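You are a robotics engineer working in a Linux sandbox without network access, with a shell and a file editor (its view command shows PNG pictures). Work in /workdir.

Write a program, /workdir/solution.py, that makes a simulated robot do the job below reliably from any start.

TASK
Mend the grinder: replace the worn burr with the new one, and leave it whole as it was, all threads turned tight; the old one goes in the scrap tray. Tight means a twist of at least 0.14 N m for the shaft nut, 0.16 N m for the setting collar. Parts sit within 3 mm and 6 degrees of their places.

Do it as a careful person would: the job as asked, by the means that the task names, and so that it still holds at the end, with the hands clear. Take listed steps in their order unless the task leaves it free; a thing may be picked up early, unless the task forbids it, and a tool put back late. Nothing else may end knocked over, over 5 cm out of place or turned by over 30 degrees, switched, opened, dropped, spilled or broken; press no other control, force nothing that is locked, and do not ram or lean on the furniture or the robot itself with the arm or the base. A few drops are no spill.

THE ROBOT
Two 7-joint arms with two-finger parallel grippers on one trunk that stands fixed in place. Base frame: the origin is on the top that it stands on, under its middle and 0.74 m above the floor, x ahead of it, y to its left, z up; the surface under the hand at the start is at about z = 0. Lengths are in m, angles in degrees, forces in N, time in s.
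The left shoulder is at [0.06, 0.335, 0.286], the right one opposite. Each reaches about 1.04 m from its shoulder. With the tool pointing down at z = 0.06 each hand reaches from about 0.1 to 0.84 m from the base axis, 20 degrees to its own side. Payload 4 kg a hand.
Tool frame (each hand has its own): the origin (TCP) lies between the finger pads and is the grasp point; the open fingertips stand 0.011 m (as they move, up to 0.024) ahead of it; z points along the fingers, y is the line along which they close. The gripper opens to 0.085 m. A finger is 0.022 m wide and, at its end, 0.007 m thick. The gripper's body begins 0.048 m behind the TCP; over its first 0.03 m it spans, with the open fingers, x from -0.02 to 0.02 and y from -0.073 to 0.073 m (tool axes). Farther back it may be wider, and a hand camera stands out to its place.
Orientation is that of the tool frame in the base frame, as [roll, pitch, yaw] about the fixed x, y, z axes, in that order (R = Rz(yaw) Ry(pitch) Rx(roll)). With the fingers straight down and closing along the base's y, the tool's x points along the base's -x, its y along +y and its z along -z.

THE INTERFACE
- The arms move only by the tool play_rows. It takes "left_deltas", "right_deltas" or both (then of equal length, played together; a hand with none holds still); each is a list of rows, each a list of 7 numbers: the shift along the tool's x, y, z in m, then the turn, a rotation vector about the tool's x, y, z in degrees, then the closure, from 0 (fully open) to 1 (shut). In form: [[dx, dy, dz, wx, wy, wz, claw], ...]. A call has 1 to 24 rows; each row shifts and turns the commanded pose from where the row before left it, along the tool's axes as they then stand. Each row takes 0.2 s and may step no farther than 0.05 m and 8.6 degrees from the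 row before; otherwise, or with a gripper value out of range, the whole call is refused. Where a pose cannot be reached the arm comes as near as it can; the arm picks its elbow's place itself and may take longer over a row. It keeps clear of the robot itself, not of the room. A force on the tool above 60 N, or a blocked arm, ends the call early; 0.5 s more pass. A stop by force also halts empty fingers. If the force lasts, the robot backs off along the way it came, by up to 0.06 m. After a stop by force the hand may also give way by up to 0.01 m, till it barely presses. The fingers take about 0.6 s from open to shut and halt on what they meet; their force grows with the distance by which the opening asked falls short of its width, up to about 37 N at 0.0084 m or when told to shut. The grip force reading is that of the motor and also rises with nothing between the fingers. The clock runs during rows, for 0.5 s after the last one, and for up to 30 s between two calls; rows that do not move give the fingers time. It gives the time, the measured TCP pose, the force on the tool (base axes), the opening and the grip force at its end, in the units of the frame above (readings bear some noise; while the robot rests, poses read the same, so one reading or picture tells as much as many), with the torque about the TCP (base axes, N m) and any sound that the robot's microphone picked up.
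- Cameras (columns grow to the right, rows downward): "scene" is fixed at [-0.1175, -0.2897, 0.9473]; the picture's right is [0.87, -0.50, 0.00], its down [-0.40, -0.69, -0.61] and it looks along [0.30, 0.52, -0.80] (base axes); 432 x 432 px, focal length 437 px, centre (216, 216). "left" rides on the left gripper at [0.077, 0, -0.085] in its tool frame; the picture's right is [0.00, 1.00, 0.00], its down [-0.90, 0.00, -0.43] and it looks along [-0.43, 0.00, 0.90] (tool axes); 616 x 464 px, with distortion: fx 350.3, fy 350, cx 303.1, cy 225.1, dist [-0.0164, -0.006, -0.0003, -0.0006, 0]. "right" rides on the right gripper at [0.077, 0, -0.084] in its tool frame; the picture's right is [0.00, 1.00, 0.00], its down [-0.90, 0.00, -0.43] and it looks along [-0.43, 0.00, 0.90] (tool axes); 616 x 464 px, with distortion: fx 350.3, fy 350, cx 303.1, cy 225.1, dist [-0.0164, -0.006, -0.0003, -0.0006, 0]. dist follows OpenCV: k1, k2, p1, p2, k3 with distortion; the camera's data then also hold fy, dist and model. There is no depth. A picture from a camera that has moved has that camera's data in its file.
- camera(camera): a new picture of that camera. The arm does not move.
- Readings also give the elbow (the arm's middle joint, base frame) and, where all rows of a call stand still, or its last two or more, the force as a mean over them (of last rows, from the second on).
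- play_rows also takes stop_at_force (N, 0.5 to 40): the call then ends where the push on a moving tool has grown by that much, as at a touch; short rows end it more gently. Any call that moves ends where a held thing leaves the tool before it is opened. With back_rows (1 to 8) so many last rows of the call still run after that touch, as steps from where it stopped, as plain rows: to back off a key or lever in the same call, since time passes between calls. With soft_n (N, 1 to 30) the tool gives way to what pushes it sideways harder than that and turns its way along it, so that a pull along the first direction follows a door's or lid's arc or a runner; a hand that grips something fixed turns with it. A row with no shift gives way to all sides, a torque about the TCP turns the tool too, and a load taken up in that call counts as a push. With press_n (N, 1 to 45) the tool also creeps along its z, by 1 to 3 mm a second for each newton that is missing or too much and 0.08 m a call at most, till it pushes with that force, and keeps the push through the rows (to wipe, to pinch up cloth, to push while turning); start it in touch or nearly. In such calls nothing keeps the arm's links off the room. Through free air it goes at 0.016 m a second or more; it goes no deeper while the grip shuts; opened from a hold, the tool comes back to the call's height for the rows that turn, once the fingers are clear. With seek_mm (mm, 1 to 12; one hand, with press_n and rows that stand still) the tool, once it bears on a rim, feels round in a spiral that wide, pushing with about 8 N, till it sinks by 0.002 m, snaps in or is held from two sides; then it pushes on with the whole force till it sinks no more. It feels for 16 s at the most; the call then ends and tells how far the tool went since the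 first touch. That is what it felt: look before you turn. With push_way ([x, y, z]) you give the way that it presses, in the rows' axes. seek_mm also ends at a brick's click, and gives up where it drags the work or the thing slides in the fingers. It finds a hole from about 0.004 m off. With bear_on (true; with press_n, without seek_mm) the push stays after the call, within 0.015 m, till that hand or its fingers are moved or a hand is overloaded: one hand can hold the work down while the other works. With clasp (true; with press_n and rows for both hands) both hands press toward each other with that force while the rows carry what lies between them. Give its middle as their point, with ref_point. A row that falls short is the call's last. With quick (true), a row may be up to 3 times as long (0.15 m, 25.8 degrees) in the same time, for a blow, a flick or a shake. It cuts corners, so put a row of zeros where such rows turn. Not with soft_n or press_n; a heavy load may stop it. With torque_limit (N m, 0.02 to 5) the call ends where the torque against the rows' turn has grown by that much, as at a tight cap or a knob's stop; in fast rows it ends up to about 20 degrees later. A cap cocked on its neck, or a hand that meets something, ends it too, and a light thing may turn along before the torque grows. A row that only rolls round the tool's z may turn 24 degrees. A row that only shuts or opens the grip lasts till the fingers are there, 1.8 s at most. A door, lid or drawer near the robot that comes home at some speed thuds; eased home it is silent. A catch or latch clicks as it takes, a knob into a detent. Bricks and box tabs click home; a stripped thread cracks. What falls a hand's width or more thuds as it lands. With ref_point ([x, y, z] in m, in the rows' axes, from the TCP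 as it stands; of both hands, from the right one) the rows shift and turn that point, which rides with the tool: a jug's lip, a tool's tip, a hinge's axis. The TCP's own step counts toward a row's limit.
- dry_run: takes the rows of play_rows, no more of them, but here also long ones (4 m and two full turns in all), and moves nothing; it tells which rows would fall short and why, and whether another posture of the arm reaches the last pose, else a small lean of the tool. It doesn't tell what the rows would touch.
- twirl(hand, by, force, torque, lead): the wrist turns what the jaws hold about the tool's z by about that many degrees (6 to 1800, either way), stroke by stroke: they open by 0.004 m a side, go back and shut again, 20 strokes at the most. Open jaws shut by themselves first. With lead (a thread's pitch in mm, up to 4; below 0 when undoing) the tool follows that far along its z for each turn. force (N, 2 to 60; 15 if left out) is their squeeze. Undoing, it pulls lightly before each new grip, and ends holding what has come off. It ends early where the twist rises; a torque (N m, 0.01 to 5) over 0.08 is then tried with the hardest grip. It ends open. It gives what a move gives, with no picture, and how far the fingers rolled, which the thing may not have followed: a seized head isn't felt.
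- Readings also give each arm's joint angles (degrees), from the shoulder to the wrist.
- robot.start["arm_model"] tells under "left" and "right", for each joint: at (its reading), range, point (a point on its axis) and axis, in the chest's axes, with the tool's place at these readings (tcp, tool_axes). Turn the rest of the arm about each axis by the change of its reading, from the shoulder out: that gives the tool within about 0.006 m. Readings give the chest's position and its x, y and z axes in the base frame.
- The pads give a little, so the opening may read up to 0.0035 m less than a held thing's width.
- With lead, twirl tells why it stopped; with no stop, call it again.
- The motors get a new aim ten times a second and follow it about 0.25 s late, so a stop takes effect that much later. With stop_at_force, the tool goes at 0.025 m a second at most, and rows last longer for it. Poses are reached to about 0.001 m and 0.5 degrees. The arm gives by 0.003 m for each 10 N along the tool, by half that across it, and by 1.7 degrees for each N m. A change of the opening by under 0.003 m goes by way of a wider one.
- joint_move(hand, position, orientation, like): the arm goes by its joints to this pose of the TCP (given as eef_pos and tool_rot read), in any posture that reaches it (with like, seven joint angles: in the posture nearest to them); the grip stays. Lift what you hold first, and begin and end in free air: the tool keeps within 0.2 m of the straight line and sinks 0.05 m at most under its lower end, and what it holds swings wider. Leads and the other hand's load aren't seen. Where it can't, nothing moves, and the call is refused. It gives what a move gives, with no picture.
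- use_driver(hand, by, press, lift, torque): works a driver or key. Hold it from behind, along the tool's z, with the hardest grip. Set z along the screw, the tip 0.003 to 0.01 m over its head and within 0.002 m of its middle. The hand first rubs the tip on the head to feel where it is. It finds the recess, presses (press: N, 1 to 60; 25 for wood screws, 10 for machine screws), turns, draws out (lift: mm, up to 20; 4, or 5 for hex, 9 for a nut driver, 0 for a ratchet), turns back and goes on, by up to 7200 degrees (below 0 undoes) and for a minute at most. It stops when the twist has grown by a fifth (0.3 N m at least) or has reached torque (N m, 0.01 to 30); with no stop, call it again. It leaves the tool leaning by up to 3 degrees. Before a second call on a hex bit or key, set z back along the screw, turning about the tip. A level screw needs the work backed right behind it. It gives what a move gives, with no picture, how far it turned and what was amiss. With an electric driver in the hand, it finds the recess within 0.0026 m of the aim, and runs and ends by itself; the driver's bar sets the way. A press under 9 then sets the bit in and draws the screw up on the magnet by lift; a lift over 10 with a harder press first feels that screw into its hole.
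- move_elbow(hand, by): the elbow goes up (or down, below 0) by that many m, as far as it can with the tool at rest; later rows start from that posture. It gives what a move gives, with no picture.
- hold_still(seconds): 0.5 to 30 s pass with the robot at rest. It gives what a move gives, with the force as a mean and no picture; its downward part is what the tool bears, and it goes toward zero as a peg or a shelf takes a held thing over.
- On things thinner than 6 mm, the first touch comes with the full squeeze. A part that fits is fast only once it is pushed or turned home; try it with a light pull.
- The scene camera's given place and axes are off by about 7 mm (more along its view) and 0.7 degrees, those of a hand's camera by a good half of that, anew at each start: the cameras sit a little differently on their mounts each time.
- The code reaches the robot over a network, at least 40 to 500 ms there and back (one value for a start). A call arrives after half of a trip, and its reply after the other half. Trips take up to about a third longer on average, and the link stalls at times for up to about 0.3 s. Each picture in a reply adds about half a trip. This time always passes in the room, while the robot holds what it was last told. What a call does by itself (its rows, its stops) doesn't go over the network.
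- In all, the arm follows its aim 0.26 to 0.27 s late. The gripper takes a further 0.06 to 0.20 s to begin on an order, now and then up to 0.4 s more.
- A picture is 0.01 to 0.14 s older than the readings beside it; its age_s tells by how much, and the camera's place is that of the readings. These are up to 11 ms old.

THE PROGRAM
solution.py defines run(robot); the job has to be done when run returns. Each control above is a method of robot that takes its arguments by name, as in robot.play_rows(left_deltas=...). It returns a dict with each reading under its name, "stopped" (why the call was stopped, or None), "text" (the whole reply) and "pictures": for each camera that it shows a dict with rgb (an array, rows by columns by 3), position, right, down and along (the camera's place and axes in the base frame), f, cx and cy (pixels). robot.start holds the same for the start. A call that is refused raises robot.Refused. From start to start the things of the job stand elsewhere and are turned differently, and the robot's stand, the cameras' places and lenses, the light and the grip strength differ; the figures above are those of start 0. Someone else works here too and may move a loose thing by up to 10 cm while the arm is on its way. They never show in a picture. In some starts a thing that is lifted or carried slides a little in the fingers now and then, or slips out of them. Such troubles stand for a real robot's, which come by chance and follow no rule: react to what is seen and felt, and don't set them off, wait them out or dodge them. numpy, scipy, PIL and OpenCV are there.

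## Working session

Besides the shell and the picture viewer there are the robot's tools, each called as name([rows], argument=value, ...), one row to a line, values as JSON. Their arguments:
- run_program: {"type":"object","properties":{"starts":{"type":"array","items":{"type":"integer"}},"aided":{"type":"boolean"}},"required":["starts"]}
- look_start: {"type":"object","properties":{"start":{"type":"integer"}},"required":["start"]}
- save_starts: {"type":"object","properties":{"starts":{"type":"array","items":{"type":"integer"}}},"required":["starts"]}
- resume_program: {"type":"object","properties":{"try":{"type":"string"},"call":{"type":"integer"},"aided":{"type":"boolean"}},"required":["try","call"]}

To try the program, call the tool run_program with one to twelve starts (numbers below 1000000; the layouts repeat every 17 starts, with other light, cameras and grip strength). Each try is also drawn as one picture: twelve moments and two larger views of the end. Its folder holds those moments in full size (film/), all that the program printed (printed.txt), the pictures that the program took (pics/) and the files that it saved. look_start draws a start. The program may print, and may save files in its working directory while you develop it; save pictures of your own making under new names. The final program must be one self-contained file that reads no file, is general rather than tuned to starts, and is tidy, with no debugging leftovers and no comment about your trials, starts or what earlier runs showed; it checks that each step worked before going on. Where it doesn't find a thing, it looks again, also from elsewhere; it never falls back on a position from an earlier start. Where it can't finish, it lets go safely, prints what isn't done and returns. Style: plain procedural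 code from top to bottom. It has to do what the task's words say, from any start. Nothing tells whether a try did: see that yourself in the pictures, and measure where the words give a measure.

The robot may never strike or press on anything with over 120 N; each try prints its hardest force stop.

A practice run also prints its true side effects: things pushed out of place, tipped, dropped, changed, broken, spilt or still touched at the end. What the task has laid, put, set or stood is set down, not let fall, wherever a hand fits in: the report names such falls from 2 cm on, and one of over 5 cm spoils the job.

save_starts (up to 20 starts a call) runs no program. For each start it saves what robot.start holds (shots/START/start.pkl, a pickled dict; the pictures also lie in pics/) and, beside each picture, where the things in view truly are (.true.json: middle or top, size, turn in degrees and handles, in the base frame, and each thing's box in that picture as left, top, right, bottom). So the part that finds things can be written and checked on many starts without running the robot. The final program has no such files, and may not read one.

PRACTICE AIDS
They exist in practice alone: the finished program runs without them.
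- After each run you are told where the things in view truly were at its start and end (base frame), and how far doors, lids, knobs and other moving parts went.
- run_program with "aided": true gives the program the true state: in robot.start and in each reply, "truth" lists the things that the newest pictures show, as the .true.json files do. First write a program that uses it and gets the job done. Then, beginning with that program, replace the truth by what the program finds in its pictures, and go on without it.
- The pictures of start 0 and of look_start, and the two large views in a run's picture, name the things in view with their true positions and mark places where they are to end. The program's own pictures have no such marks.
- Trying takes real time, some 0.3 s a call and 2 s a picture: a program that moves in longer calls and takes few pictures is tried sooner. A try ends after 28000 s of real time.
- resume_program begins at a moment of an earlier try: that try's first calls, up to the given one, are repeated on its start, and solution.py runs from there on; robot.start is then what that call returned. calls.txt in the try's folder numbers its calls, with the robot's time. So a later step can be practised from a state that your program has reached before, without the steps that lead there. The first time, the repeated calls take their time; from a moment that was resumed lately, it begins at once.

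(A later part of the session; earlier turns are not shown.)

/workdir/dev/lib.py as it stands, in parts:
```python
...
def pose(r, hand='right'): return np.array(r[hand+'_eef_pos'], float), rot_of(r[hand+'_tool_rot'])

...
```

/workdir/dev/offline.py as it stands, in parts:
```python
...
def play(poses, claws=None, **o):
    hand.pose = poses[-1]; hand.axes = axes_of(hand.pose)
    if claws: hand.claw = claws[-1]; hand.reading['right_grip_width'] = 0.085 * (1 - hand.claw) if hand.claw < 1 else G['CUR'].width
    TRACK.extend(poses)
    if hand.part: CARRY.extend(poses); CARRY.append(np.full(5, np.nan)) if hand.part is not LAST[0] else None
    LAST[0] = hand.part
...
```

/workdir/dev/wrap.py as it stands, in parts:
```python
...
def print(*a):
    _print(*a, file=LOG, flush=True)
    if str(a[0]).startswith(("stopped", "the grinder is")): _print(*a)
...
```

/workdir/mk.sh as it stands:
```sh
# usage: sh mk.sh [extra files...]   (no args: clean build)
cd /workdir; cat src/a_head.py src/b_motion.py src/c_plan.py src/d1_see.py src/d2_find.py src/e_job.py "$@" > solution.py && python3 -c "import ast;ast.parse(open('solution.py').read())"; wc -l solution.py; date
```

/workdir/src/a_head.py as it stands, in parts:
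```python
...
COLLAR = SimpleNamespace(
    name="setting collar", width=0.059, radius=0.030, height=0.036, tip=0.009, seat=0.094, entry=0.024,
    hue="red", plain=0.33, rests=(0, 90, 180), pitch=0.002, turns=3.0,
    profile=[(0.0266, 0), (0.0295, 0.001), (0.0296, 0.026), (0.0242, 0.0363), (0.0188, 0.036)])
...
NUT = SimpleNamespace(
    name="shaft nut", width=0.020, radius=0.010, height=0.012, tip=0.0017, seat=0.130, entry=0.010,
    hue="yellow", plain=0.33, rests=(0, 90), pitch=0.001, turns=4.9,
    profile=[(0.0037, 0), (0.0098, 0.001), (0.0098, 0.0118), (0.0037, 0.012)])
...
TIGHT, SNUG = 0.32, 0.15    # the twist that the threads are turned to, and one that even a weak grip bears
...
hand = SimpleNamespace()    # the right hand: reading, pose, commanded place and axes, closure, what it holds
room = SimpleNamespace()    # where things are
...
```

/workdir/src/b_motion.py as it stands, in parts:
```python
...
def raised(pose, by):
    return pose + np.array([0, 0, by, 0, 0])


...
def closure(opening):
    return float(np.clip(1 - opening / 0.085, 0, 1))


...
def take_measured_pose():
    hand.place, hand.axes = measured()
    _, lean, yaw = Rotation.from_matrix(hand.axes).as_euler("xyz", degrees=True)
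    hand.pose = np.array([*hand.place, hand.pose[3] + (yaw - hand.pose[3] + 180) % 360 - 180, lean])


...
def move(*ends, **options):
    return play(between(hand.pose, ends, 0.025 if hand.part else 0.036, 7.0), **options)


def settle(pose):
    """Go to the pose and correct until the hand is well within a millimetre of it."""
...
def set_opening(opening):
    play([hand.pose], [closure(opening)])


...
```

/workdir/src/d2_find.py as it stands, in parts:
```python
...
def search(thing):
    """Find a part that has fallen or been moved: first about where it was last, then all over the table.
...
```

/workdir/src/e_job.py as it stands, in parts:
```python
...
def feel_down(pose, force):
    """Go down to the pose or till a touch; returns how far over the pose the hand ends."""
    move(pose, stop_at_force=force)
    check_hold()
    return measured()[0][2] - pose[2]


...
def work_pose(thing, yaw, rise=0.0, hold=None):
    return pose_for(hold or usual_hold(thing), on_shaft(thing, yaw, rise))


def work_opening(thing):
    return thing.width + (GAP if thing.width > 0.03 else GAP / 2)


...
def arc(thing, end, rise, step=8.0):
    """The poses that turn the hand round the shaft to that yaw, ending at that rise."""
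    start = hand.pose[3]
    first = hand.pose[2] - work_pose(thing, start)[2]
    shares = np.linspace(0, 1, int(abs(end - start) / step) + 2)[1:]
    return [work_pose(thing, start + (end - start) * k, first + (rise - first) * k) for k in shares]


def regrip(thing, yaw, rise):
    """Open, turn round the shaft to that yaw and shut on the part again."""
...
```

run_program(starts=[800,801,802,803,804,805,806,807,808,809,810,811], aided=true)

```text
start 800: the program ran to its end; ended at 1100 s after 484 calls; force stops 0; side effects: none; picture: runs/048_start800/film.png
truly, at the start (base frame, m): new burr middle [0.23, 0.115, 0.013], turned -119.0 degrees; bean throat middle [0.164, 0.23, 0.137], turned -90.0 degrees; setting collar middle [0.164, 0.23, 0.112], turned -90.0 degrees; scrap top [0.148, -0.095, 0.004], turned -72.0 degrees; grinder leaflet middle [0.399, 0.31, 0.133], turned -95.0 degrees
truly, at the end (base frame, m): new burr middle [0.164, 0.23, 0.105], turned -111.0 degrees; feed worm middle [0.164, 0.23, 0.124], turned -90.0 degrees; grinding ring middle [0.164, 0.23, 0.106], turned -92.0 degrees; bean throat middle [0.273, 0.0, 0.015], turned -90.0 degrees; shaft nut middle [0.164, 0.23, 0.136], turned -54.0 degrees; setting collar middle [0.164, 0.23, 0.112], turned -176.0 degrees; worn burr middle [0.15, -0.094, 0.017], turned -66.0 degrees; scrap top [0.148, -0.095, 0.004], turned -72.0 degrees; grinder leaflet middle [0.399, 0.31, 0.133], turned -95.0 degrees; scrap tray middle [0.148, -0.095, 0.014], turned -72.0 degrees
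shaft nut grip 27.9 peak 25 steps 40 moved 6
setting collar grip 27.7 peak 30 steps 7 moved 10
the grinder is mended

start 801: the program ran to its end; ended at 1167 s after 464 calls; force stops 0; side effects: none; picture: runs/048_start801/film.png
truly, at the start (base frame, m): new burr middle [0.079, 0.109, 0.013], turned -105.0 degrees; bean throat middle [0.114, 0.23, 0.137], turned -90.0 degrees; shaft nut middle [0.114, 0.23, 0.136], turned -90.0 degrees; setting collar middle [0.114, 0.23, 0.112], turned -90.0 degrees; scrap top [0.165, -0.077, 0.004], turned -68.0 degrees; grinder leaflet middle [0.335, 0.285, 0.133], turned -105.0 degrees; scrap tray middle [0.165, -0.077, 0.014], turned -68.0 degrees
truly, at the end (base frame, m): new burr middle [0.114, 0.23, 0.105], turned -105.0 degrees; feed worm middle [0.115, 0.23, 0.124], turned -90.0 degrees; grinding ring middle [0.115, 0.23, 0.106], turned -106.0 degrees; bean throat middle [0.3, -0.025, 0.015], turned -90.0 degrees; shaft nut middle [0.114, 0.23, 0.136], turned -135.0 degrees; setting collar middle [0.114, 0.23, 0.112], turned -108.0 degrees; worn burr middle [0.165, -0.077, 0.017], turned -45.0 degrees; scrap top [0.165, -0.077, 0.004], turned -68.0 degrees; grinder leaflet middle [0.335, 0.285, 0.133], turned -105.0 degrees; scrap tray middle [0.165, -0.077, 0.014], turned -68.0 degrees
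shaft nut grip 33.9 peak 19 steps 22 moved 9
setting collar grip 33.7 peak 29 steps 6 moved 9
the grinder is mended

start 802: the program ran to its end; ended at 970 s after 464 calls; force stops 0; side effects: none; picture: runs/048_start802/film.png
truly, at the start (base frame, m): new burr middle [0.013, 0.126, 0.013], turned -56.0 degrees; bean throat middle [0.164, 0.23, 0.137], turned -90.0 degrees; shaft nut middle [0.164, 0.23, 0.136], turned -90.0 degrees; setting collar middle [0.164, 0.23, 0.112], turned -90.0 degrees; scrap top [0.202, -0.097, 0.004], turned -73.0 degrees; grinder leaflet middle [0.442, 0.279, 0.133], turned -90.0 degrees; scrap tray middle [0.202, -0.097, 0.014], turned -73.0 degrees
truly, at the end (base frame, m): new burr middle [0.163, 0.23, 0.105], turned -61.0 degrees; feed worm middle [0.165, 0.23, 0.124], turned -91.0 degrees; grinding ring middle [0.164, 0.23, 0.106], turned -92.0 degrees; bean throat middle [0.176, 0.074, 0.015], turned -94.0 degrees; shaft nut middle [0.164, 0.23, 0.136], turned -53.0 degrees; setting collar middle [0.164, 0.23, 0.112], turned -133.0 degrees; worn burr middle [0.202, -0.095, 0.017], turned -60.0 degrees; scrap top [0.202, -0.097, 0.004], turned -73.0 degrees; grinder leaflet middle [0.442, 0.279, 0.133], turned -90.0 degrees; scrap tray middle [0.202, -0.097, 0.014], turned -73.0 degrees
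shaft nut grip 21.6 peak 22 steps 40 moved 5
setting collar grip 21.7 peak 29 steps 6 moved 9
the grinder is mended

start 803: the program ran to its end; ended at 1022 s after 465 calls; force stops 0; side effects: none; picture: runs/048_start803/film.png
truly, at the start (base frame, m): new burr middle [0.113, 0.025, 0.013], turned -100.0 degrees; bean throat middle [0.064, 0.13, 0.137], turned -90.0 degrees; shaft nut middle [0.064, 0.13, 0.136], turned -90.0 degrees; setting collar middle [0.064, 0.13, 0.112], turned -90.0 degrees; scrap top [0.21, -0.096, 0.004], turned -98.0 degrees; grinder leaflet middle [0.33, 0.249, 0.133], turned -86.0 degrees; scrap tray middle [0.21, -0.096, 0.014], turned -98.0 degrees
truly, at the end (base frame, m): new burr middle [0.064, 0.131, 0.105], turned -123.0 degrees; feed worm middle [0.064, 0.13, 0.124], turned -92.0 degrees; grinding ring middle [0.064, 0.13, 0.106], turned -91.0 degrees; bean throat middle [0.176, 0.075, 0.015], turned -89.0 degrees; shaft nut middle [0.064, 0.13, 0.136], turned -57.0 degrees; setting collar middle [0.064, 0.13, 0.112], turned -132.0 degrees; grinder leaflet middle [0.33, 0.249, 0.133], turned -86.0 degrees; scrap tray middle [0.21, -0.096, 0.014], turned -98.0 degrees
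shaft nut grip 25.0 peak 23 steps 40 moved 5
setting collar grip 24.7 peak 30 steps 6 moved 9
the grinder is mended

start 804: the program ran to its end; ended at 1264 s after 508 calls; force stops 0; side effects: none; picture: runs/048_start804/film.png
truly, at the start (base frame, m): new burr middle [0.154, 0.078, 0.013], turned -98.0 degrees; bean throat middle [0.114, 0.18, 0.137], turned -90.0 degrees; shaft nut middle [0.114, 0.18, 0.136], turned -90.0 degrees; setting collar middle [0.114, 0.18, 0.112], turned -90.0 degrees; scrap top [0.194, -0.092, 0.004], turned -103.0 degrees; grinder leaflet middle [0.326, 0.255, 0.133], turned -83.0 degrees; scrap tray middle [0.194, -0.092, 0.014], turned -103.0 degrees
truly, at the end (base frame, m): new burr middle [0.114, 0.18, 0.105], turned -37.0 degrees; feed worm middle [0.115, 0.18, 0.124], turned -91.0 degrees; grinding ring middle [0.114, 0.18, 0.106], turned -94.0 degrees; bean throat middle [0.349, -0.051, 0.015], turned -89.0 degrees; shaft nut middle [0.114, 0.18, 0.136], turned -55.0 degrees; setting collar middle [0.114, 0.18, 0.112], turned -129.0 degrees; worn burr middle [0.192, -0.093, 0.017], turned -97.0 degrees; scrap top [0.194, -0.092, 0.004], turned -103.0 degrees; grinder leaflet middle [0.326, 0.255, 0.133], turned -83.0 degrees; scrap tray middle [0.194, -0.092, 0.014], turned -103.0 degrees
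the grinding ring is not where it should be; taking it up again
shaft nut grip 36.4 peak 29 steps 21 moved 9
setting collar grip 36.6 peak 30 steps 6 moved 9
the grinder is mended

start 805: the program ran to its end; ended at 1189 s after 541 calls; force stops 0; side effects: none; picture: runs/048_start805/film.png
truly, at the start (base frame, m): new burr middle [0.124, 0.142, 0.013], turned -126.0 degrees; bean throat middle [0.164, 0.23, 0.137], turned -90.0 degrees; shaft nut middle [0.164, 0.23, 0.136], turned -90.0 degrees; setting collar middle [0.164, 0.23, 0.112], turned -90.0 degrees; scrap top [0.159, -0.108, 0.004], turned -102.0 degrees; grinder leaflet middle [0.338, 0.264, 0.133], turned -86.0 degrees
truly, at the end (base frame, m): new burr middle [0.164, 0.23, 0.105], turned -75.0 degrees; feed worm middle [0.165, 0.23, 0.124], turned -91.0 degrees; grinding ring middle [0.164, 0.23, 0.106], turned -91.0 degrees; bean throat middle [0.151, 0.05, 0.015], turned -90.0 degrees; shaft nut middle [0.164, 0.23, 0.136], turned 10.0 degrees; setting collar middle [0.164, 0.23, 0.112], turned -134.0 degrees; worn burr middle [0.159, -0.107, 0.017], turned -80.0 degrees; scrap top [0.159, -0.108, 0.004], turned -102.0 degrees; grinder leaflet middle [0.338, 0.264, 0.133], turned -86.0 degrees; scrap tray middle [0.159, -0.108, 0.014], turned -102.0 degrees
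the shaft nut is not where it should be; taking it up again
the worn burr is not where it should be; taking it up again
the grinding ring is not where it should be; taking it up again
shaft nut grip 26.5 peak 30 steps 40 moved 5
setting collar grip 27.0 peak 31 steps 6 moved 9
the grinder is mended

start 806: the program ran to its end; ended at 1035 s after 452 calls; force stops 0; side effects: none; picture: runs/048_start806/film.png
truly, at the start (base frame, m): new burr middle [0.073, -0.071, 0.013], turned -88.0 degrees; bean throat middle [0.064, 0.13, 0.137], turned -90.0 degrees; setting collar middle [0.064, 0.13, 0.112], turned -90.0 degrees; grinder leaflet middle [0.237, 0.134, 0.133], turned -88.0 degrees
truly, at the end (base frame, m): new burr middle [0.064, 0.129, 0.105], turned -95.0 degrees; feed worm middle [0.064, 0.13, 0.124], turned -90.0 degrees; grinding ring middle [0.064, 0.13, 0.106], turned -91.0 degrees; shaft nut middle [0.064, 0.13, 0.136], turned -50.0 degrees; setting collar middle [0.064, 0.13, 0.112], turned -129.0 degrees; grinder leaflet middle [0.237, 0.134, 0.133], turned -88.0 degrees; scrap tray middle [0.176, -0.193, 0.014], turned -77.0 degrees
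shaft nut grip 38.9 peak 27 steps 22 moved 9
setting collar grip 39.0 peak 32 steps 6 moved 9
the grinder is mended

start 807: the program ran to its end; ended at 1132 s after 530 calls; force stops 0; side effects: none; picture: runs/048_start807/film.png
truly, at the start (base frame, m): new burr middle [0.024, 0.129, 0.013], turned -97.0 degrees; bean throat middle [0.064, 0.23, 0.137], turned -90.0 degrees; shaft nut middle [0.064, 0.23, 0.136], turned -90.0 degrees; setting collar middle [0.064, 0.23, 0.112], turned -90.0 degrees; scrap top [0.17, -0.079, 0.004], turned -114.0 degrees; grinder leaflet middle [0.283, 0.288, 0.133], turned -106.0 degrees; scrap tray middle [0.17, -0.079, 0.014], turned -114.0 degrees
truly, at the end (base frame, m): new burr middle [0.064, 0.23, 0.105], turned -126.0 degrees; feed worm middle [0.063, 0.23, 0.124], turned -90.0 degrees; grinding ring middle [0.064, 0.23, 0.106], turned -89.0 degrees; bean throat middle [0.324, -0.098, 0.015], turned -87.0 degrees; shaft nut middle [0.064, 0.23, 0.136], turned -86.0 degrees; setting collar middle [0.064, 0.23, 0.112], turned -105.0 degrees; worn burr middle [0.173, -0.08, 0.017], turned -75.0 degrees; scrap top [0.17, -0.079, 0.004], turned -114.0 degrees; grinder leaflet middle [0.283, 0.288, 0.133], turned -106.0 degrees; scrap tray middle [0.17, -0.079, 0.014], turned -114.0 degrees
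shaft nut grip 34.3 peak 25 steps 7 moved 9
setting collar grip 33.8 peak 28 steps 6 moved 9
the grinder is mended

start 808: the program ran to its end; ended at 1262 s after 586 calls; force stops 0; side effects: none; picture: runs/048_start808/film.png
truly, at the start (base frame, m): new burr middle [0.171, 0.15, 0.013], turned -96.0 degrees; bean throat middle [0.164, 0.23, 0.137], turned -90.0 degrees; shaft nut middle [0.164, 0.23, 0.136], turned -90.0 degrees; setting collar middle [0.164, 0.23, 0.112], turned -90.0 degrees; scrap top [0.155, -0.058, 0.004], turned -76.0 degrees; grinder leaflet middle [0.415, 0.238, 0.133], turned -97.0 degrees; scrap tray middle [0.155, -0.058, 0.014], turned -76.0 degrees
truly, at the end (base frame, m): new burr middle [0.164, 0.23, 0.105], turned -44.0 degrees; feed worm middle [0.164, 0.23, 0.124], turned -91.0 degrees; grinding ring middle [0.164, 0.23, 0.106], turned -91.0 degrees; bean throat middle [0.324, -0.075, 0.015], turned -90.0 degrees; shaft nut middle [0.164, 0.23, 0.136], turned -110.0 degrees; setting collar middle [0.164, 0.23, 0.112], turned -133.0 degrees; worn burr middle [0.156, -0.059, 0.017], turned -67.0 degrees; scrap top [0.155, -0.058, 0.004], turned -76.0 degrees; grinder leaflet middle [0.415, 0.238, 0.133], turned -97.0 degrees; scrap tray middle [0.155, -0.058, 0.014], turned -76.0 degrees
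the shaft nut is not where it should be; taking it up again
shaft nut grip 25.4 peak 25 steps 40 moved 7
setting collar grip 25.5 peak 29 steps 6 moved 9
the grinder is mended

start 809: the program ran to its end; ended at 966 s after 441 calls; force stops 0; side effects: none; picture: runs/048_start809/film.png
truly, at the start (base frame, m): new burr middle [0.174, 0.152, 0.013], turned -56.0 degrees; feed worm middle [0.164, 0.23, 0.124], turned -90.0 degrees; bean throat middle [0.164, 0.23, 0.137], turned -90.0 degrees; shaft nut middle [0.164, 0.23, 0.136], turned -90.0 degrees; setting collar middle [0.164, 0.23, 0.112], turned -90.0 degrees; scrap top [0.187, -0.065, 0.004], turned -66.0 degrees; grinder leaflet middle [0.326, 0.258, 0.133], turned -86.0 degrees; scrap tray middle [0.187, -0.065, 0.014], turned -66.0 degrees
truly, at the end (base frame, m): new burr middle [0.164, 0.23, 0.105], turned -2.0 degrees; feed worm middle [0.165, 0.23, 0.124], turned -89.0 degrees; grinding ring middle [0.164, 0.23, 0.106], turned -91.0 degrees; bean throat middle [0.35, -0.05, 0.015], turned -91.0 degrees; shaft nut middle [0.164, 0.23, 0.136], turned -49.0 degrees; setting collar middle [0.164, 0.23, 0.112], turned -26.0 degrees; worn burr middle [0.185, -0.064, 0.017], turned -67.0 degrees; scrap top [0.187, -0.065, 0.004], turned -66.0 degrees; grinder leaflet middle [0.326, 0.258, 0.133], turned -86.0 degrees; scrap tray middle [0.187, -0.065, 0.014], turned -66.0 degrees
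shaft nut grip 36.5 peak 24 steps 24 moved 9
setting collar grip 36.8 peak 31 steps 6 moved 9
the grinder is mended

start 810: the program ran to its end; ended at 966 s after 447 calls; force stops 0; side effects: none; picture: runs/048_start810/film.png
truly, at the start (base frame, m): new burr middle [0.221, 0.141, 0.013], turned -59.0 degrees; bean throat middle [0.164, 0.23, 0.137], turned -90.0 degrees; setting collar middle [0.164, 0.23, 0.112], turned -90.0 degrees; scrap top [0.159, -0.092, 0.004], turned -83.0 degrees; grinder leaflet middle [0.397, 0.356, 0.133], turned -102.0 degrees; scrap tray middle [0.159, -0.092, 0.014], turned -83.0 degrees
truly, at the end (base frame, m): new burr middle [0.164, 0.23, 0.105], turned -66.0 degrees; feed worm middle [0.164, 0.23, 0.124], turned -89.0 degrees; grinding ring middle [0.164, 0.23, 0.106], turned -91.0 degrees; bean throat middle [0.299, 0.05, 0.015], turned -90.0 degrees; shaft nut middle [0.164, 0.23, 0.136], turned -52.0 degrees; setting collar middle [0.164, 0.23, 0.112], turned 172.0 degrees; worn burr middle [0.158, -0.089, 0.017], turned -82.0 degrees; scrap top [0.159, -0.092, 0.004], turned -83.0 degrees; grinder leaflet middle [0.397, 0.356, 0.133], turned -102.0 degrees; scrap tray middle [0.159, -0.092, 0.014], turned -83.0 degrees
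shaft nut grip 38.9 peak 29 steps 22 moved 9
setting collar grip 38.3 peak 30 steps 6 moved 9
the grinder is mended

start 811: the program ran to its end; ended at 1103 s after 474 calls; force stops 0; side effects: none; picture: runs/048_start811/film.png
truly, at the start (base frame, m): new burr middle [0.047, 0.14, 0.013], turned -100.0 degrees; bean throat middle [0.164, 0.23, 0.137], turned -90.0 degrees; shaft nut middle [0.164, 0.23, 0.136], turned -90.0 degrees; setting collar middle [0.164, 0.23, 0.112], turned -90.0 degrees; scrap top [0.172, -0.121, 0.004], turned -99.0 degrees; grinder leaflet middle [0.406, 0.255, 0.133], turned -101.0 degrees; scrap tray middle [0.172, -0.121, 0.014], turned -99.0 degrees
truly, at the end (base frame, m): new burr middle [0.164, 0.23, 0.105], turned -104.0 degrees; feed worm middle [0.164, 0.23, 0.124], turned -81.0 degrees; grinding ring middle [0.163, 0.23, 0.106], turned -91.0 degrees; bean throat middle [0.149, 0.074, 0.015], turned -93.0 degrees; shaft nut middle [0.164, 0.23, 0.136], turned -51.0 degrees; setting collar middle [0.164, 0.23, 0.112], turned -134.0 degrees; worn burr middle [0.172, -0.119, 0.017], turned -82.0 degrees; scrap top [0.172, -0.121, 0.004], turned -98.0 degrees; grinder leaflet middle [0.406, 0.255, 0.133], turned -101.0 degrees; scrap tray middle [0.172, -0.121, 0.014], turned -98.0 degrees
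the new burr is not where it should be; taking it up again
shaft nut grip 42.9 peak 25 steps 22 moved 10
setting collar grip 42.9 peak 32 steps 6 moved 9
the grinder is mended
```

```bash
cd /workdir; sh mk.sh; cmp solution.py runs/046_start800/solution.py && echo same; for s in 801 802 803 807 811; do echo $s; grep nut runs/048_start$s/measure.txt | tr -d '(),' | cut -c1-330; done; grep collar runs/048_start802/measure.txt
```

```text
1299 solution.py
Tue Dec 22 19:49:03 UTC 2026
same
801
shaft nut [15 0 13 0 6 0 6 1 2 1 3 1 0 1 2 1 5 1 -7 1 -2 1 5 1 2 1 11 1 19 0 18 1 14 2 19 3 13 4 16 6 16 8 11 9]
802
shaft nut [8 0 11 0 6 1 3 1 1 1 8 1 5 1 3 1 2 1 3 1 -5 1 1 1 -1 1 0 1 -1 1 5 1 12 1 14 1 11 2 14 2 22 2 11 3 17 3 12 3 9 3 7 3 13 4 9 4 8 4 9 4 5 4 7 4 4 4 3 4 5 5 5 5 5 5 4 5 -4 5 -5 5]
803
shaft nut [14 0 4 0 10 0 5 0 10 -1 8 0 3 0 5 0 3 0 -5 0 2 0 9 0 7 0 18 0 19 0 18 0 23 1 19 1 21 1 12 2 15 2 17 2 13 3 15 3 17 3 14 3 11 3 13 4 15 4 10 4 13 4 10 4 -2 4 6 4 2 4 0 4 -4 4 3 4 5 4 9 5]
807
shaft nut [25 2 20 2 24 4 15 5 16 6 17 8 16 9]
811
shaft nut [17 1 15 0 10 0 11 0 13 1 16 1 14 1 9 1 3 1 5 1 0 1 5 1 -11 1 20 1 10 2 21 2 24 3 22 4 25 5 19 7 16 8 24 10]
setting collar [(29, 1), (29, 3), (27, 4), (29, 5), (28, 7), (27, 9)]
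```

```bash
cd /workdir; python3 - <<'EOF'
import glob, re
for d in sorted(glob.glob('runs/045_*')):
    L = open(d + '/log.txt').read().split('\n')
    on, out = False, []
    for l in L:
        if l.startswith('=='): on = l.startswith('== put_together shaft nut')
        if on and re.match(r'\d+ .*screw_on \d+ 0\.\d+ t ', l):
            lim = float(re.search(r'screw_on \d+ (0\.\d+)', l).group(1)); T = float(re.search(r' T (\S+)', l).group(1))
            st = re.search(r' w \S+ (.*?) (\[|q )', l).group(1).strip()
            out.append('%d/%d%s' % (lim * 100, T * 100, '*' if st else ''))
    print(d[-3:], ' '.join(out[-14:]))
EOF
grep -h "screw_on [0-9]" runs/045_start722/log.txt | grep -o " w [0-9.]* [a-zA-Z].\{60,110\}" | sed 's/[0-9.]\+/N/g' | cut -c1-110 | sort | uniq -c | sort -rn | head -5
```

```text
699 37/2 32/1 32/-1 32/-1 32/0 33/1 16/1 31/7 12/-5* 27/-10* 10/-20* 33/-5* 13/-21* 33/-4*
704 33/-3 32/4 33/-4 32/1 32/0 33/-2 32/3 31/0 17/-2 34/-1* 10/2* 23/-1* 10/-9* 25/-2*
717 30/11 10/1* 34/14 13/-1* 33/21 15/2* 27/9 10/4* 26/6 10/2* 25/10 10/3* 24/12 10/2*
718 28/-4 35/3 33/3 31/-2 34/1 29/-1 13/2 28/16 10/1* 26/-3* 16/3* 32/-3* 13/-14* 29/1*
719 32/3 33/6 30/2 28/3 16/-5 31/19 12/-1* 32/7 15/-15* 27/-3* 17/-19* 29/-10* 10/-15* 34/-3*
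720 31/-2 13/-10* 36/-2 18/0* 37/3 19/-3* 34/9 13/-4* 34/3 15/-5* 37/-2 19/-6* 33/5 21/-4*
721 30/2 31/-3 30/-1 32/6 33/0 32/0 16/-3 30/18 23/-10* 27/-21* 15/-15* 30/-8* 13/-19* 36/-8*
722 33/-3 13/-5* 37/9 16/-4* 32/10 13/-12* 32/18 17/-5* 32/15 17/-5* 32/14 13/-6* 33/18 16/-6*
723 29/12 13/8* 34/12 10/3* 23/3 10/-2* 26/-7 15/-4* 36/-3 15/-2* 28/1* 21/3* 39/-9 16/-6*
724 31/2 31/1 35/2 30/2 33/4 32/-1 13/0 31/23 10/-5* 28/-14* 10/-10* 33/-6* 10/-13* 32/2*
726 33/1 33/-2 30/0 32/4 29/3 27/0 13/-1 34/24 10/-4* 34/4* 22/-13* 30/-11* 13/-16* 36/-3*
738 34/4 15/-11* 30/5 13/-9* 31/9 10/-10* 29/8 13/-8* 29/16 13/-9* 29/6 18/-6* 32/8 13/-9*
     13  w N stopped in row N (right hand): the torque grew by the amount asked; the commanded pose is now the measure
```

```bash
cd /workdir; cat > dev/t_measure.py <<'EOF'


# ---- test: twist that undoes the nut, from a resumed try
def yaw_of(name):
    return next((round(t["yaw"], 1) for t in hand.reading.get("truth", []) if t["name"] == name), None)
def run(the_robot):
    global robot
    robot = the_robot
    hand.reading, hand.part, hand.claw, hand.pose = robot.start, None, 0.0, np.array([0, 0, 0, 0.0, 0])
    take_measured_pose()
    hand.claw = closure(robot.start["right_grip_width"])
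    yaw = hand.pose[3]
    room.grinder = np.zeros(2)
    room.grinder = hand.pose[:2] - work_pose(COLLAR, yaw)[:2]
    thing = NUT
    set_opening(work_opening(thing))
    yaw -= 25
    settle(work_pose(thing, yaw, 0.163 - thing.seat - thing.tip))
    feel_down(work_pose(thing, yaw), 6); settle(work_pose(thing, yaw))
    regrip(thing, yaw, 0)
    out = []
    print("grip", hand.reading["right_gripper_force"], "hand yaw", round(yaw), "nut", yaw_of("shaft nut"), "burr", yaw_of("new burr"))
    first = yaw_of("shaft nut")
    for k in range(60):
        play(arc(thing, hand.pose[3] + 1.5, 0, 3.5))
        out.append("%d/%s" % (round(-100 * robot.hold_still(seconds=0.5)["right_torque"][2]), yaw_of("shaft nut")))
        if yaw_of("shaft nut") is not None and abs(yaw_of("shaft nut") - first) > 14: break
    print(*out)
    set_opening(work_opening(thing))
    move(work_pose(thing, hand.pose[3], 0.163 - thing.seat - thing.tip))
EOF
sh mk.sh dev/t_measure.py
```

```text
1329 solution.py
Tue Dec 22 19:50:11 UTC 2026
```

resume_program(try="046_start803", call=318, aided=true)

```text
start 803: the program ran to its end; ended at 872 s after 100 calls; force stops 0; side effects: none; picture: runs/049_start803/film.png
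truly, at the start (base frame, m): new burr middle [0.113, 0.025, 0.013], turned -100.0 degrees; bean throat middle [0.064, 0.13, 0.137], turned -90.0 degrees; shaft nut middle [0.064, 0.13, 0.136], turned -90.0 degrees; setting collar middle [0.064, 0.13, 0.112], turned -90.0 degrees; scrap top [0.21, -0.096, 0.004], turned -98.0 degrees; grinder leaflet middle [0.33, 0.249, 0.133], turned -86.0 degrees; scrap tray middle [0.21, -0.096, 0.014], turned -98.0 degrees
truly, at the end (base frame, m): new burr middle [0.064, 0.131, 0.105], turned -123.0 degrees; feed worm middle [0.064, 0.13, 0.124], turned -89.0 degrees; grinding ring middle [0.1, -0.05, 0.014], turned -91.0 degrees; bean throat middle [0.175, 0.1, 0.015], turned -90.0 degrees; shaft nut middle [0.064, 0.13, 0.136], turned -33.0 degrees; setting collar middle [0.274, -0.274, 0.018], turned -36.0 degrees; worn burr middle [0.21, -0.095, 0.017], turned -97.0 degrees; scrap top [0.21, -0.096, 0.004], turned -98.0 degrees; grinder leaflet middle [0.33, 0.249, 0.133], turned -86.0 degrees; scrap tray middle [0.21, -0.096, 0.014], turned -98.0 degrees
grip 25.2 hand yaw -62 nut -49.0 burr -124.0
6/-49.0 -5/-49.0 -4/-49.0 1/-49.0 3/-49.0 -9/-49.0 -4/-49.0 14/-49.0 10/-49.0 4/-49.0 9/-48.0 9/-48.0 13/-48.0 7/-47.0 11/-47.0 16/-46.0 7/-46.0 5/-45.0 14/-45.0 5/-44.0 1/-44.0 6/-44.0 4/-44.0 4/-43.0 8/-43.0 5/-43.0 5/-42.0 4/-42.0 2/-42.0 1/-42.0 1/-42.0 1/-42.0 -1/-42.0 -4/-42.0 -4/-42.0 -1/-42.0 5/-42.0 4/-42.0 9/-41.0 12/-41.0 11/-40.0 13/-39.0 4/-38.0 10/-36.0 4/-35.0 7/-33.0
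```

resume_program(try="046_start801", call=343, aided=true)

```text
start 801: the program ran to its end; ended at 957 s after 33 calls; force stops 0; side effects: none; picture: runs/050_start801/film.png
truly, at the start (base frame, m): new burr middle [0.079, 0.109, 0.013], turned -105.0 degrees; bean throat middle [0.114, 0.23, 0.137], turned -90.0 degrees; shaft nut middle [0.114, 0.23, 0.136], turned -90.0 degrees; setting collar middle [0.114, 0.23, 0.112], turned -90.0 degrees; scrap top [0.165, -0.077, 0.004], turned -68.0 degrees; grinder leaflet middle [0.335, 0.285, 0.133], turned -105.0 degrees; scrap tray middle [0.165, -0.077, 0.014], turned -68.0 degrees
truly, at the end (base frame, m): new burr middle [0.114, 0.23, 0.105], turned -105.0 degrees; feed worm middle [0.115, 0.23, 0.124], turned -89.0 degrees; grinding ring middle [0.149, 0.05, 0.014], turned -91.0 degrees; bean throat middle [0.301, -0.025, 0.015], turned -90.0 degrees; shaft nut middle [0.114, 0.23, 0.136], turned -34.0 degrees; setting collar middle [0.35, -0.149, 0.018], turned -119.0 degrees; worn burr middle [0.164, -0.078, 0.017], turned -45.0 degrees; scrap top [0.165, -0.077, 0.004], turned -68.0 degrees; grinder leaflet middle [0.335, 0.285, 0.133], turned -105.0 degrees; scrap tray middle [0.165, -0.077, 0.014], turned -68.0 degrees
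grip 33.9 hand yaw -85 nut -50.0 burr -106.0
0/-50.0 7/-49.0 8/-48.0 8/-47.0 6/-46.0 5/-45.0 6/-43.0 1/-41.0 4/-40.0 4/-38.0 4/-36.0 8/-35.0
```

```bash
cd /workdir; python3 - <<'EOF'
import json, numpy as np
for s in (801, 803):
    d = '/workdir/runs/046_start%d' % s
    calls = [c.split() for c in open(d + '/calls.txt').read().strip().split('\n')]
    lo, hi = (276, 343) if s == 801 else (250, 318)
    t = [float(c[1]) for c in calls]
    print(s, ' '.join('%d:%.1f' % (i + 1, t[i] - t[i - 1]) for i in range(lo, hi)))
    import glob
    for f in sorted(glob.glob(d + '/pics/*_right.json'))[6:9]:
        j = json.load(open(f)); r = j['right']; print(f[-14:], round(np.degrees(np.arctan2(r[1], r[0])) + 90))
EOF
cat > dev/t_nut.py <<'EOF'


# ---- test: nut twist against angle
def yaw_of(name="shaft nut"):
    return next((round(t["yaw"]) for t in hand.reading.get("truth", []) if t["name"] == name), None)
def T(): return round(100 * hand.reading["right_torque"][2])
def begin(the_robot):
    global robot
    robot = the_robot
    hand.reading, hand.part, hand.claw, hand.pose = robot.start, None, 0.0, np.array([0, 0, 0, 0.0, 0])
    take_measured_pose()
    hand.claw = closure(robot.start["right_grip_width"])
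    room.middle = round(hand.pose[3] * 2) / 2
    room.grinder = np.zeros(2)
    room.grinder = hand.pose[:2] - work_pose(NUT, room.middle, 0.188 - NUT.seat - NUT.tip)[:2]
    set_opening(work_opening(NUT))
    feel_down(work_pose(NUT, room.middle), 6); settle(work_pose(NUT, room.middle))
def steps(by, n):
    out = []
    for k in range(n):
        play(arc(NUT, hand.pose[3] + by, 0, 3.5))
        out.append("%d/%s" % (T(), yaw_of()))
    print("steps", by, "to", round(hand.pose[3]), *out)
def run(the_robot):
    begin(the_robot)
    print("middle", room.middle, "nut", yaw_of(), "grinder", room.grinder)
    room.low, room.high = room.middle - 42, room.middle + 42
    twist = TIGHT
    for k in range(8):
        twist = SNUG if twist == TIGHT else TIGHT
        regrip(NUT, room.low + 69, 0)
        t0, y0, w = T(), yaw_of(), hand.reading["right_grip_width"]
        limit = float(np.clip(twist - hand.reading["right_torque"][2], 0.1, 0.4))
        s = play(arc(NUT, room.low, 0, 3.0), torque_limit=limit)
        print("stroke", twist, "grip T", t0, "nut", y0, "w", w, "limit %.2f" % limit, "| swept", round(room.low + 69 - hand.pose[3], 1), "T", T(), "nut", yaw_of(), "F", hand.reading["right_contact_force"], (s or "")[:200] if k < 1 else bool(s))
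    regrip(NUT, room.low + 69, 0)
    steps(-1.5, 44)
    regrip(NUT, room.low, 0)
    steps(1.5, 40)
    set_opening(work_opening(NUT))
    move(raised(hand.pose, 0.04))
EOF
sh mk.sh dev/t_nut.py
```

```text
801 277:1.7 278:1.2 279:1.7 280:1.4 281:1.2 282:3.5 283:3.2 284:4.3 285:3.2 286:4.3 287:3.3 288:4.2 289:3.2 290:4.6 291:3.1 292:4.5 293:3.1 294:4.2 295:3.1 296:5.0 297:3.1 298:4.8 299:3.1 300:4.1 301:3.2 302:4.7 303:4.0 304:4.6 305:3.9 306:4.4 307:3.1 308:4.6 309:3.2 310:4.6 311:3.1 312:4.2 313:3.2 314:5.0 315:3.9 316:4.4 317:3.2 318:4.3 319:3.9 320:4.4 321:5.8 322:4.0 323:5.8 324:4.3 325:1.6 326:2.1 327:8.9 328:4.0 329:2.7 330:2.6 331:3.0 332:2.9 333:2.8 334:2.3 335:3.0 336:2.6 337:2.8 338:2.6 339:3.3 340:1.7 341:0.5 342:2.1 343:0.5
041_right.json -75
045_right.json -18
049_right.json 258
803 251:1.2 252:1.4 253:1.5 254:0.8 255:3.3 256:3.4 257:4.6 258:3.4 259:4.5 260:3.4 261:4.7 262:3.4 263:4.9 264:3.4 265:4.7 266:3.4 267:4.6 268:3.5 269:4.5 270:3.5 271:4.4 272:3.4 273:4.8 274:3.4 275:4.9 276:3.3 277:4.8 278:3.4 279:4.4 280:3.4 281:4.7 282:3.4 283:5.0 284:3.4 285:3.5 286:5.4 287:3.5 288:7.0 289:3.8 290:2.8 291:2.2 292:7.0 293:3.4 294:2.7 295:2.4 296:6.6 297:3.4 298:1.0 299:1.9 300:7.4 301:3.7 302:2.9 303:2.4 304:7.0 305:3.6 306:0.9 307:1.6 308:7.0 309:3.7 310:3.1 311:2.9 312:6.6 313:3.4 314:0.9 315:1.3 316:0.1 317:1.8 318:0.1
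039_right.json -75
043_right.json 17
047_right.json 269
1340 solution.py
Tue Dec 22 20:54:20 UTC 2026
```

resume_program(try="046_start801", call=343, aided=true)

```text
start 801: the program ran to its end; ended at 1080 s after 107 calls; force stops 0; side effects: none; picture: runs/051_start801/film.png
truly, at the start (base frame, m): new burr middle [0.079, 0.109, 0.013], turned -105.0 degrees; bean throat middle [0.114, 0.23, 0.137], turned -90.0 degrees; shaft nut middle [0.114, 0.23, 0.136], turned -90.0 degrees; setting collar middle [0.114, 0.23, 0.112], turned -90.0 degrees; scrap top [0.165, -0.077, 0.004], turned -68.0 degrees; grinder leaflet middle [0.335, 0.285, 0.133], turned -105.0 degrees; scrap tray middle [0.165, -0.077, 0.014], turned -68.0 degrees
truly, at the end (base frame, m): new burr middle [0.114, 0.23, 0.105], turned -106.0 degrees; feed worm middle [0.115, 0.23, 0.124], turned -92.0 degrees; grinding ring middle [0.149, 0.05, 0.014], turned -91.0 degrees; bean throat middle [0.301, -0.025, 0.015], turned -90.0 degrees; shaft nut middle [0.114, 0.23, 0.136], turned -49.0 degrees; setting collar middle [0.35, -0.149, 0.018], turned -119.0 degrees; worn burr middle [0.164, -0.078, 0.017], turned -45.0 degrees; scrap top [0.165, -0.077, 0.004], turned -68.0 degrees; grinder leaflet middle [0.335, 0.285, 0.133], turned -105.0 degrees; scrap tray middle [0.165, -0.077, 0.014], turned -68.0 degrees
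middle -60.0 nut -50 grinder [0.11411369 0.22902077]
stroke 0.15 grip T 2 nut -50 w 0.0198 limit 0.13 | swept 17.0 T -12 nut -50 F [1.5, -0.1, -0.4] stopped in row 8 (right hand): the torque grew by the amount asked; the commanded pose is now the measured one
stroke 0.32 grip T -2 nut -50 w 0.0198 limit 0.34 | swept 69.0 T 8 nut -51 F [2.2, -0.4, 0.5] False
stroke 0.15 grip T 5 nut -52 w 0.0198 limit 0.10 | swept 0.9 T -14 nut -51 F [1.0, -0.3, 0.6] True
stroke 0.32 grip T 1 nut -51 w 0.0198 limit 0.31 | swept 69.0 T 22 nut -53 F [-1.4, 0.1, 0.3] False
stroke 0.15 grip T 2 nut -53 w 0.0198 limit 0.13 | swept 21.2 T -6 nut -53 F [-0.4, 0.0, 0.5] True
stroke 0.32 grip T 7 nut -53 w 0.0199 limit 0.25 | swept 23.9 T 2 nut -53 F [1.1, 0.3, 0.4] True
stroke 0.15 grip T 1 nut -53 w 0.02 limit 0.14 | swept 20.7 T -13 nut -53 F [0.4, 0.0, 0.1] True
stroke 0.32 grip T 8 nut -53 w 0.02 limit 0.24 | swept 23.9 T 0 nut -54 F [0.3, 0.2, -0.6] True
steps -1.5 to -99 11/-54 10/-54 11/-54 8/-54 12/-54 7/-54 6/-54 1/-54 -1/-54 2/-54 -2/-54 2/-54 5/-54 8/-54 16/-54 19/-54 27/-54 35/-55 26/-55 19/-55 21/-56 18/-56 21/-56 19/-56 10/-56 12/-56 17/-56 16/-56 10/-56 11/-56 7/-56 8/-56 7/-56 2/-56 -4/-56 -6/-56 0/-56 4/-56 1/-56 20/-56 16/-56 23/-57 21/-57 25/-57
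steps 1.5 to -42 3/-57 -1/-57 1/-57 -1/-57 -7/-57 -17/-57 -9/-57 -19/-57 -12/-56 -27/-56 -21/-56 -18/-55 -23/-55 -20/-55 -20/-54 -17/-54 -14/-53 -11/-53 -16/-53 -14/-53 -11/-53 -17/-52 -8/-52 -12/-52 -5/-52 -9/-52 -3/-52 -6/-52 5/-52 0/-52 -3/-52 -3/-52 -13/-52 -21/-52 -21/-51 -15/-51 -27/-51 -21/-50 -36/-50 -20/-49
```

```bash
cd /workdir; python3 - <<'EOF'
s = open('dev/t_nut.py').read()
open('dev/t_nutlib.py', 'w').write(s[:s.index('def run(')] + '''
def flats_near(yaw):
    return yaw + (yaw_of() + 3 - yaw + 18) % 36 - 18
def measure(tag, hold=False, n=10):
    regrip(NUT, flats_near(room.middle - 15), 0)
    out, first = ["%d/%s" % (-T(), yaw_of())], yaw_of()
    for k in range(n):
        play(arc(NUT, hand.pose[3] + 1.5, 0, 3.5))
        t = -T()
        if hold:
            hand.reading = robot.hold_still(seconds=0.5)
            out.append("%d,%d/%s" % (t, -T(), yaw_of()))
        else:
            out.append("%d/%s" % (t, yaw_of()))
    print("UNDO", tag, "hold" if hold else "", *out)
def replica():
    twist, stops, out = TIGHT, [], []
    while stops.count(TIGHT) < 3 and stops.count(SNUG) < 7:
        twist = SNUG if twist == TIGHT else TIGHT
        regrip(NUT, room.low + 69, 0)
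        t0, y0 = T(), yaw_of()
        limit = float(np.clip(twist - hand.reading["right_torque"][2], 0.1, 0.4))
        s = play(arc(NUT, room.low, 0, 3.0), torque_limit=limit)
        if s: stops.append(twist)
        out.append("[%s %d/%s sw%d%s %d/%s]" % ("T" if twist == TIGHT else "s", t0, y0, room.low + 69 - hand.pose[3], "*" if s else "", T(), yaw_of()))
    print("replica", *out)
def sweep(step=3.0, by=69):
    regrip(NUT, room.low + 69, 0); y0 = yaw_of()
    play(arc(NUT, room.low + 69 - by, 0, step))
    print("sweep", y0, "->", yaw_of(), "T", T())
def finish():
    set_opening(work_opening(NUT))
    move(raised(hand.pose, 0.04))
''')
EOF
cat > /tmp/x.py <<'EOF'
def run(the_robot):
    begin(the_robot)
    room.low, room.high = room.middle - 42, room.middle + 42
    measure("as left")
    replica(); measure("replica")
    replica(); measure("replica", True)
    sweep(); sweep(); measure("sweeps")
    sweep(); sweep(); measure("sweeps", True)
    finish()
EOF
sh mk.sh dev/t_nutlib.py /tmp/x.py
```

```text
1364 solution.py
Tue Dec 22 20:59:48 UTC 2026
```

resume_program(try="046_start801", call=343, aided=true)

```text
start 801: the program ran to its end; ended at 1223 s after 134 calls; force stops 0; side effects: none; picture: runs/052_start801/film.png
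truly, at the start (base frame, m): new burr middle [0.079, 0.109, 0.013], turned -105.0 degrees; bean throat middle [0.114, 0.23, 0.137], turned -90.0 degrees; shaft nut middle [0.114, 0.23, 0.136], turned -90.0 degrees; setting collar middle [0.114, 0.23, 0.112], turned -90.0 degrees; scrap top [0.165, -0.077, 0.004], turned -68.0 degrees; grinder leaflet middle [0.335, 0.285, 0.133], turned -105.0 degrees; scrap tray middle [0.165, -0.077, 0.014], turned -68.0 degrees
truly, at the end (base frame, m): new burr middle [0.114, 0.23, 0.105], turned -105.0 degrees; feed worm middle [0.115, 0.23, 0.124], turned -88.0 degrees; grinding ring middle [0.149, 0.05, 0.014], turned -91.0 degrees; bean throat middle [0.301, -0.025, 0.015], turned -90.0 degrees; shaft nut middle [0.114, 0.23, 0.136], turned -35.0 degrees; setting collar middle [0.35, -0.149, 0.018], turned -119.0 degrees; worn burr middle [0.164, -0.078, 0.017], turned -45.0 degrees; scrap top [0.165, -0.077, 0.004], turned -68.0 degrees; grinder leaflet middle [0.335, 0.285, 0.133], turned -105.0 degrees; scrap tray middle [0.165, -0.077, 0.014], turned -68.0 degrees
UNDO as left  1/-50 23/-50 21/-49 22/-48 19/-47 9/-46 20/-46 21/-45 16/-44 20/-42 20/-41
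replica [s -2/-41 sw9* -7/-41] [T -8/-41 sw69 13/-48] [s 1/-48 sw14* -13/-48] [T 3/-48 sw19* 5/-48] [s 5/-48 sw14* -1/-48] [T 0/-48 sw69 14/-50] [s 1/-50 sw17* -6/-50] [T -4/-50 sw69 17/-52] [s 0/-52 sw19* -16/-52] [T 4/-52 sw22* -2/-52] [s 4/-52 sw1* -6/-52] [T -3/-52 sw69 18/-54] [s 1/-54 sw21* -8/-54]
UNDO replica  8/-54 21/-53 16/-53 30/-52 20/-52 22/-51 18/-51 18/-51 20/-50 17/-50 15/-50
replica [s 4/-49 sw16* -16/-50] [T 2/-49 sw69 23/-51] [s 1/-51 sw19* -5/-51] [T 1/-51 sw23* -1/-52] [s 3/-52 sw18* -10/-52] [T 4/-52 sw22* 2/-52] [s 2/-52 sw19* -8/-52] [T -1/-52 sw69 10/-53] [s 2/-53 sw0* -11/-53] [T 1/-53 sw25* 6/-54]
UNDO replica hold 3/-54 27,13/-53 19,9/-52 32,11/-52 23,15/-51 15,11/-50 26,11/-50 23,10/-49 26,1/-48 19,5/-48 14,10/-47
sweep -47 -> -49 T 16
sweep -49 -> -50 T 5
UNDO sweeps  0/-50 26/-50 29/-49 21/-48 28/-48 22/-47 17/-47 20/-46 16/-46 28/-46 17/-45
sweep -45 -> -48 T 16
sweep -48 -> -49 T 10
UNDO sweeps hold -2/-49 22,8/-49 28,10/-47 19,7/-46 23,6/-45 15,7/-43 16,6/-42 16,8/-40 13,1/-38 9,6/-37 10,6/-35
```

```bash
cd /workdir; sh mk.sh; cmp solution.py runs/046_start800/solution.py && echo "same as the file of run 046"; python3 -c "print([s % 17 for s in range(812, 824)])"
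```

```text
1299 solution.py
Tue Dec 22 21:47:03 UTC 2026
same as the file of run 046
[13, 14, 15, 16, 0, 1, 2, 3, 4, 5, 6, 7]
```

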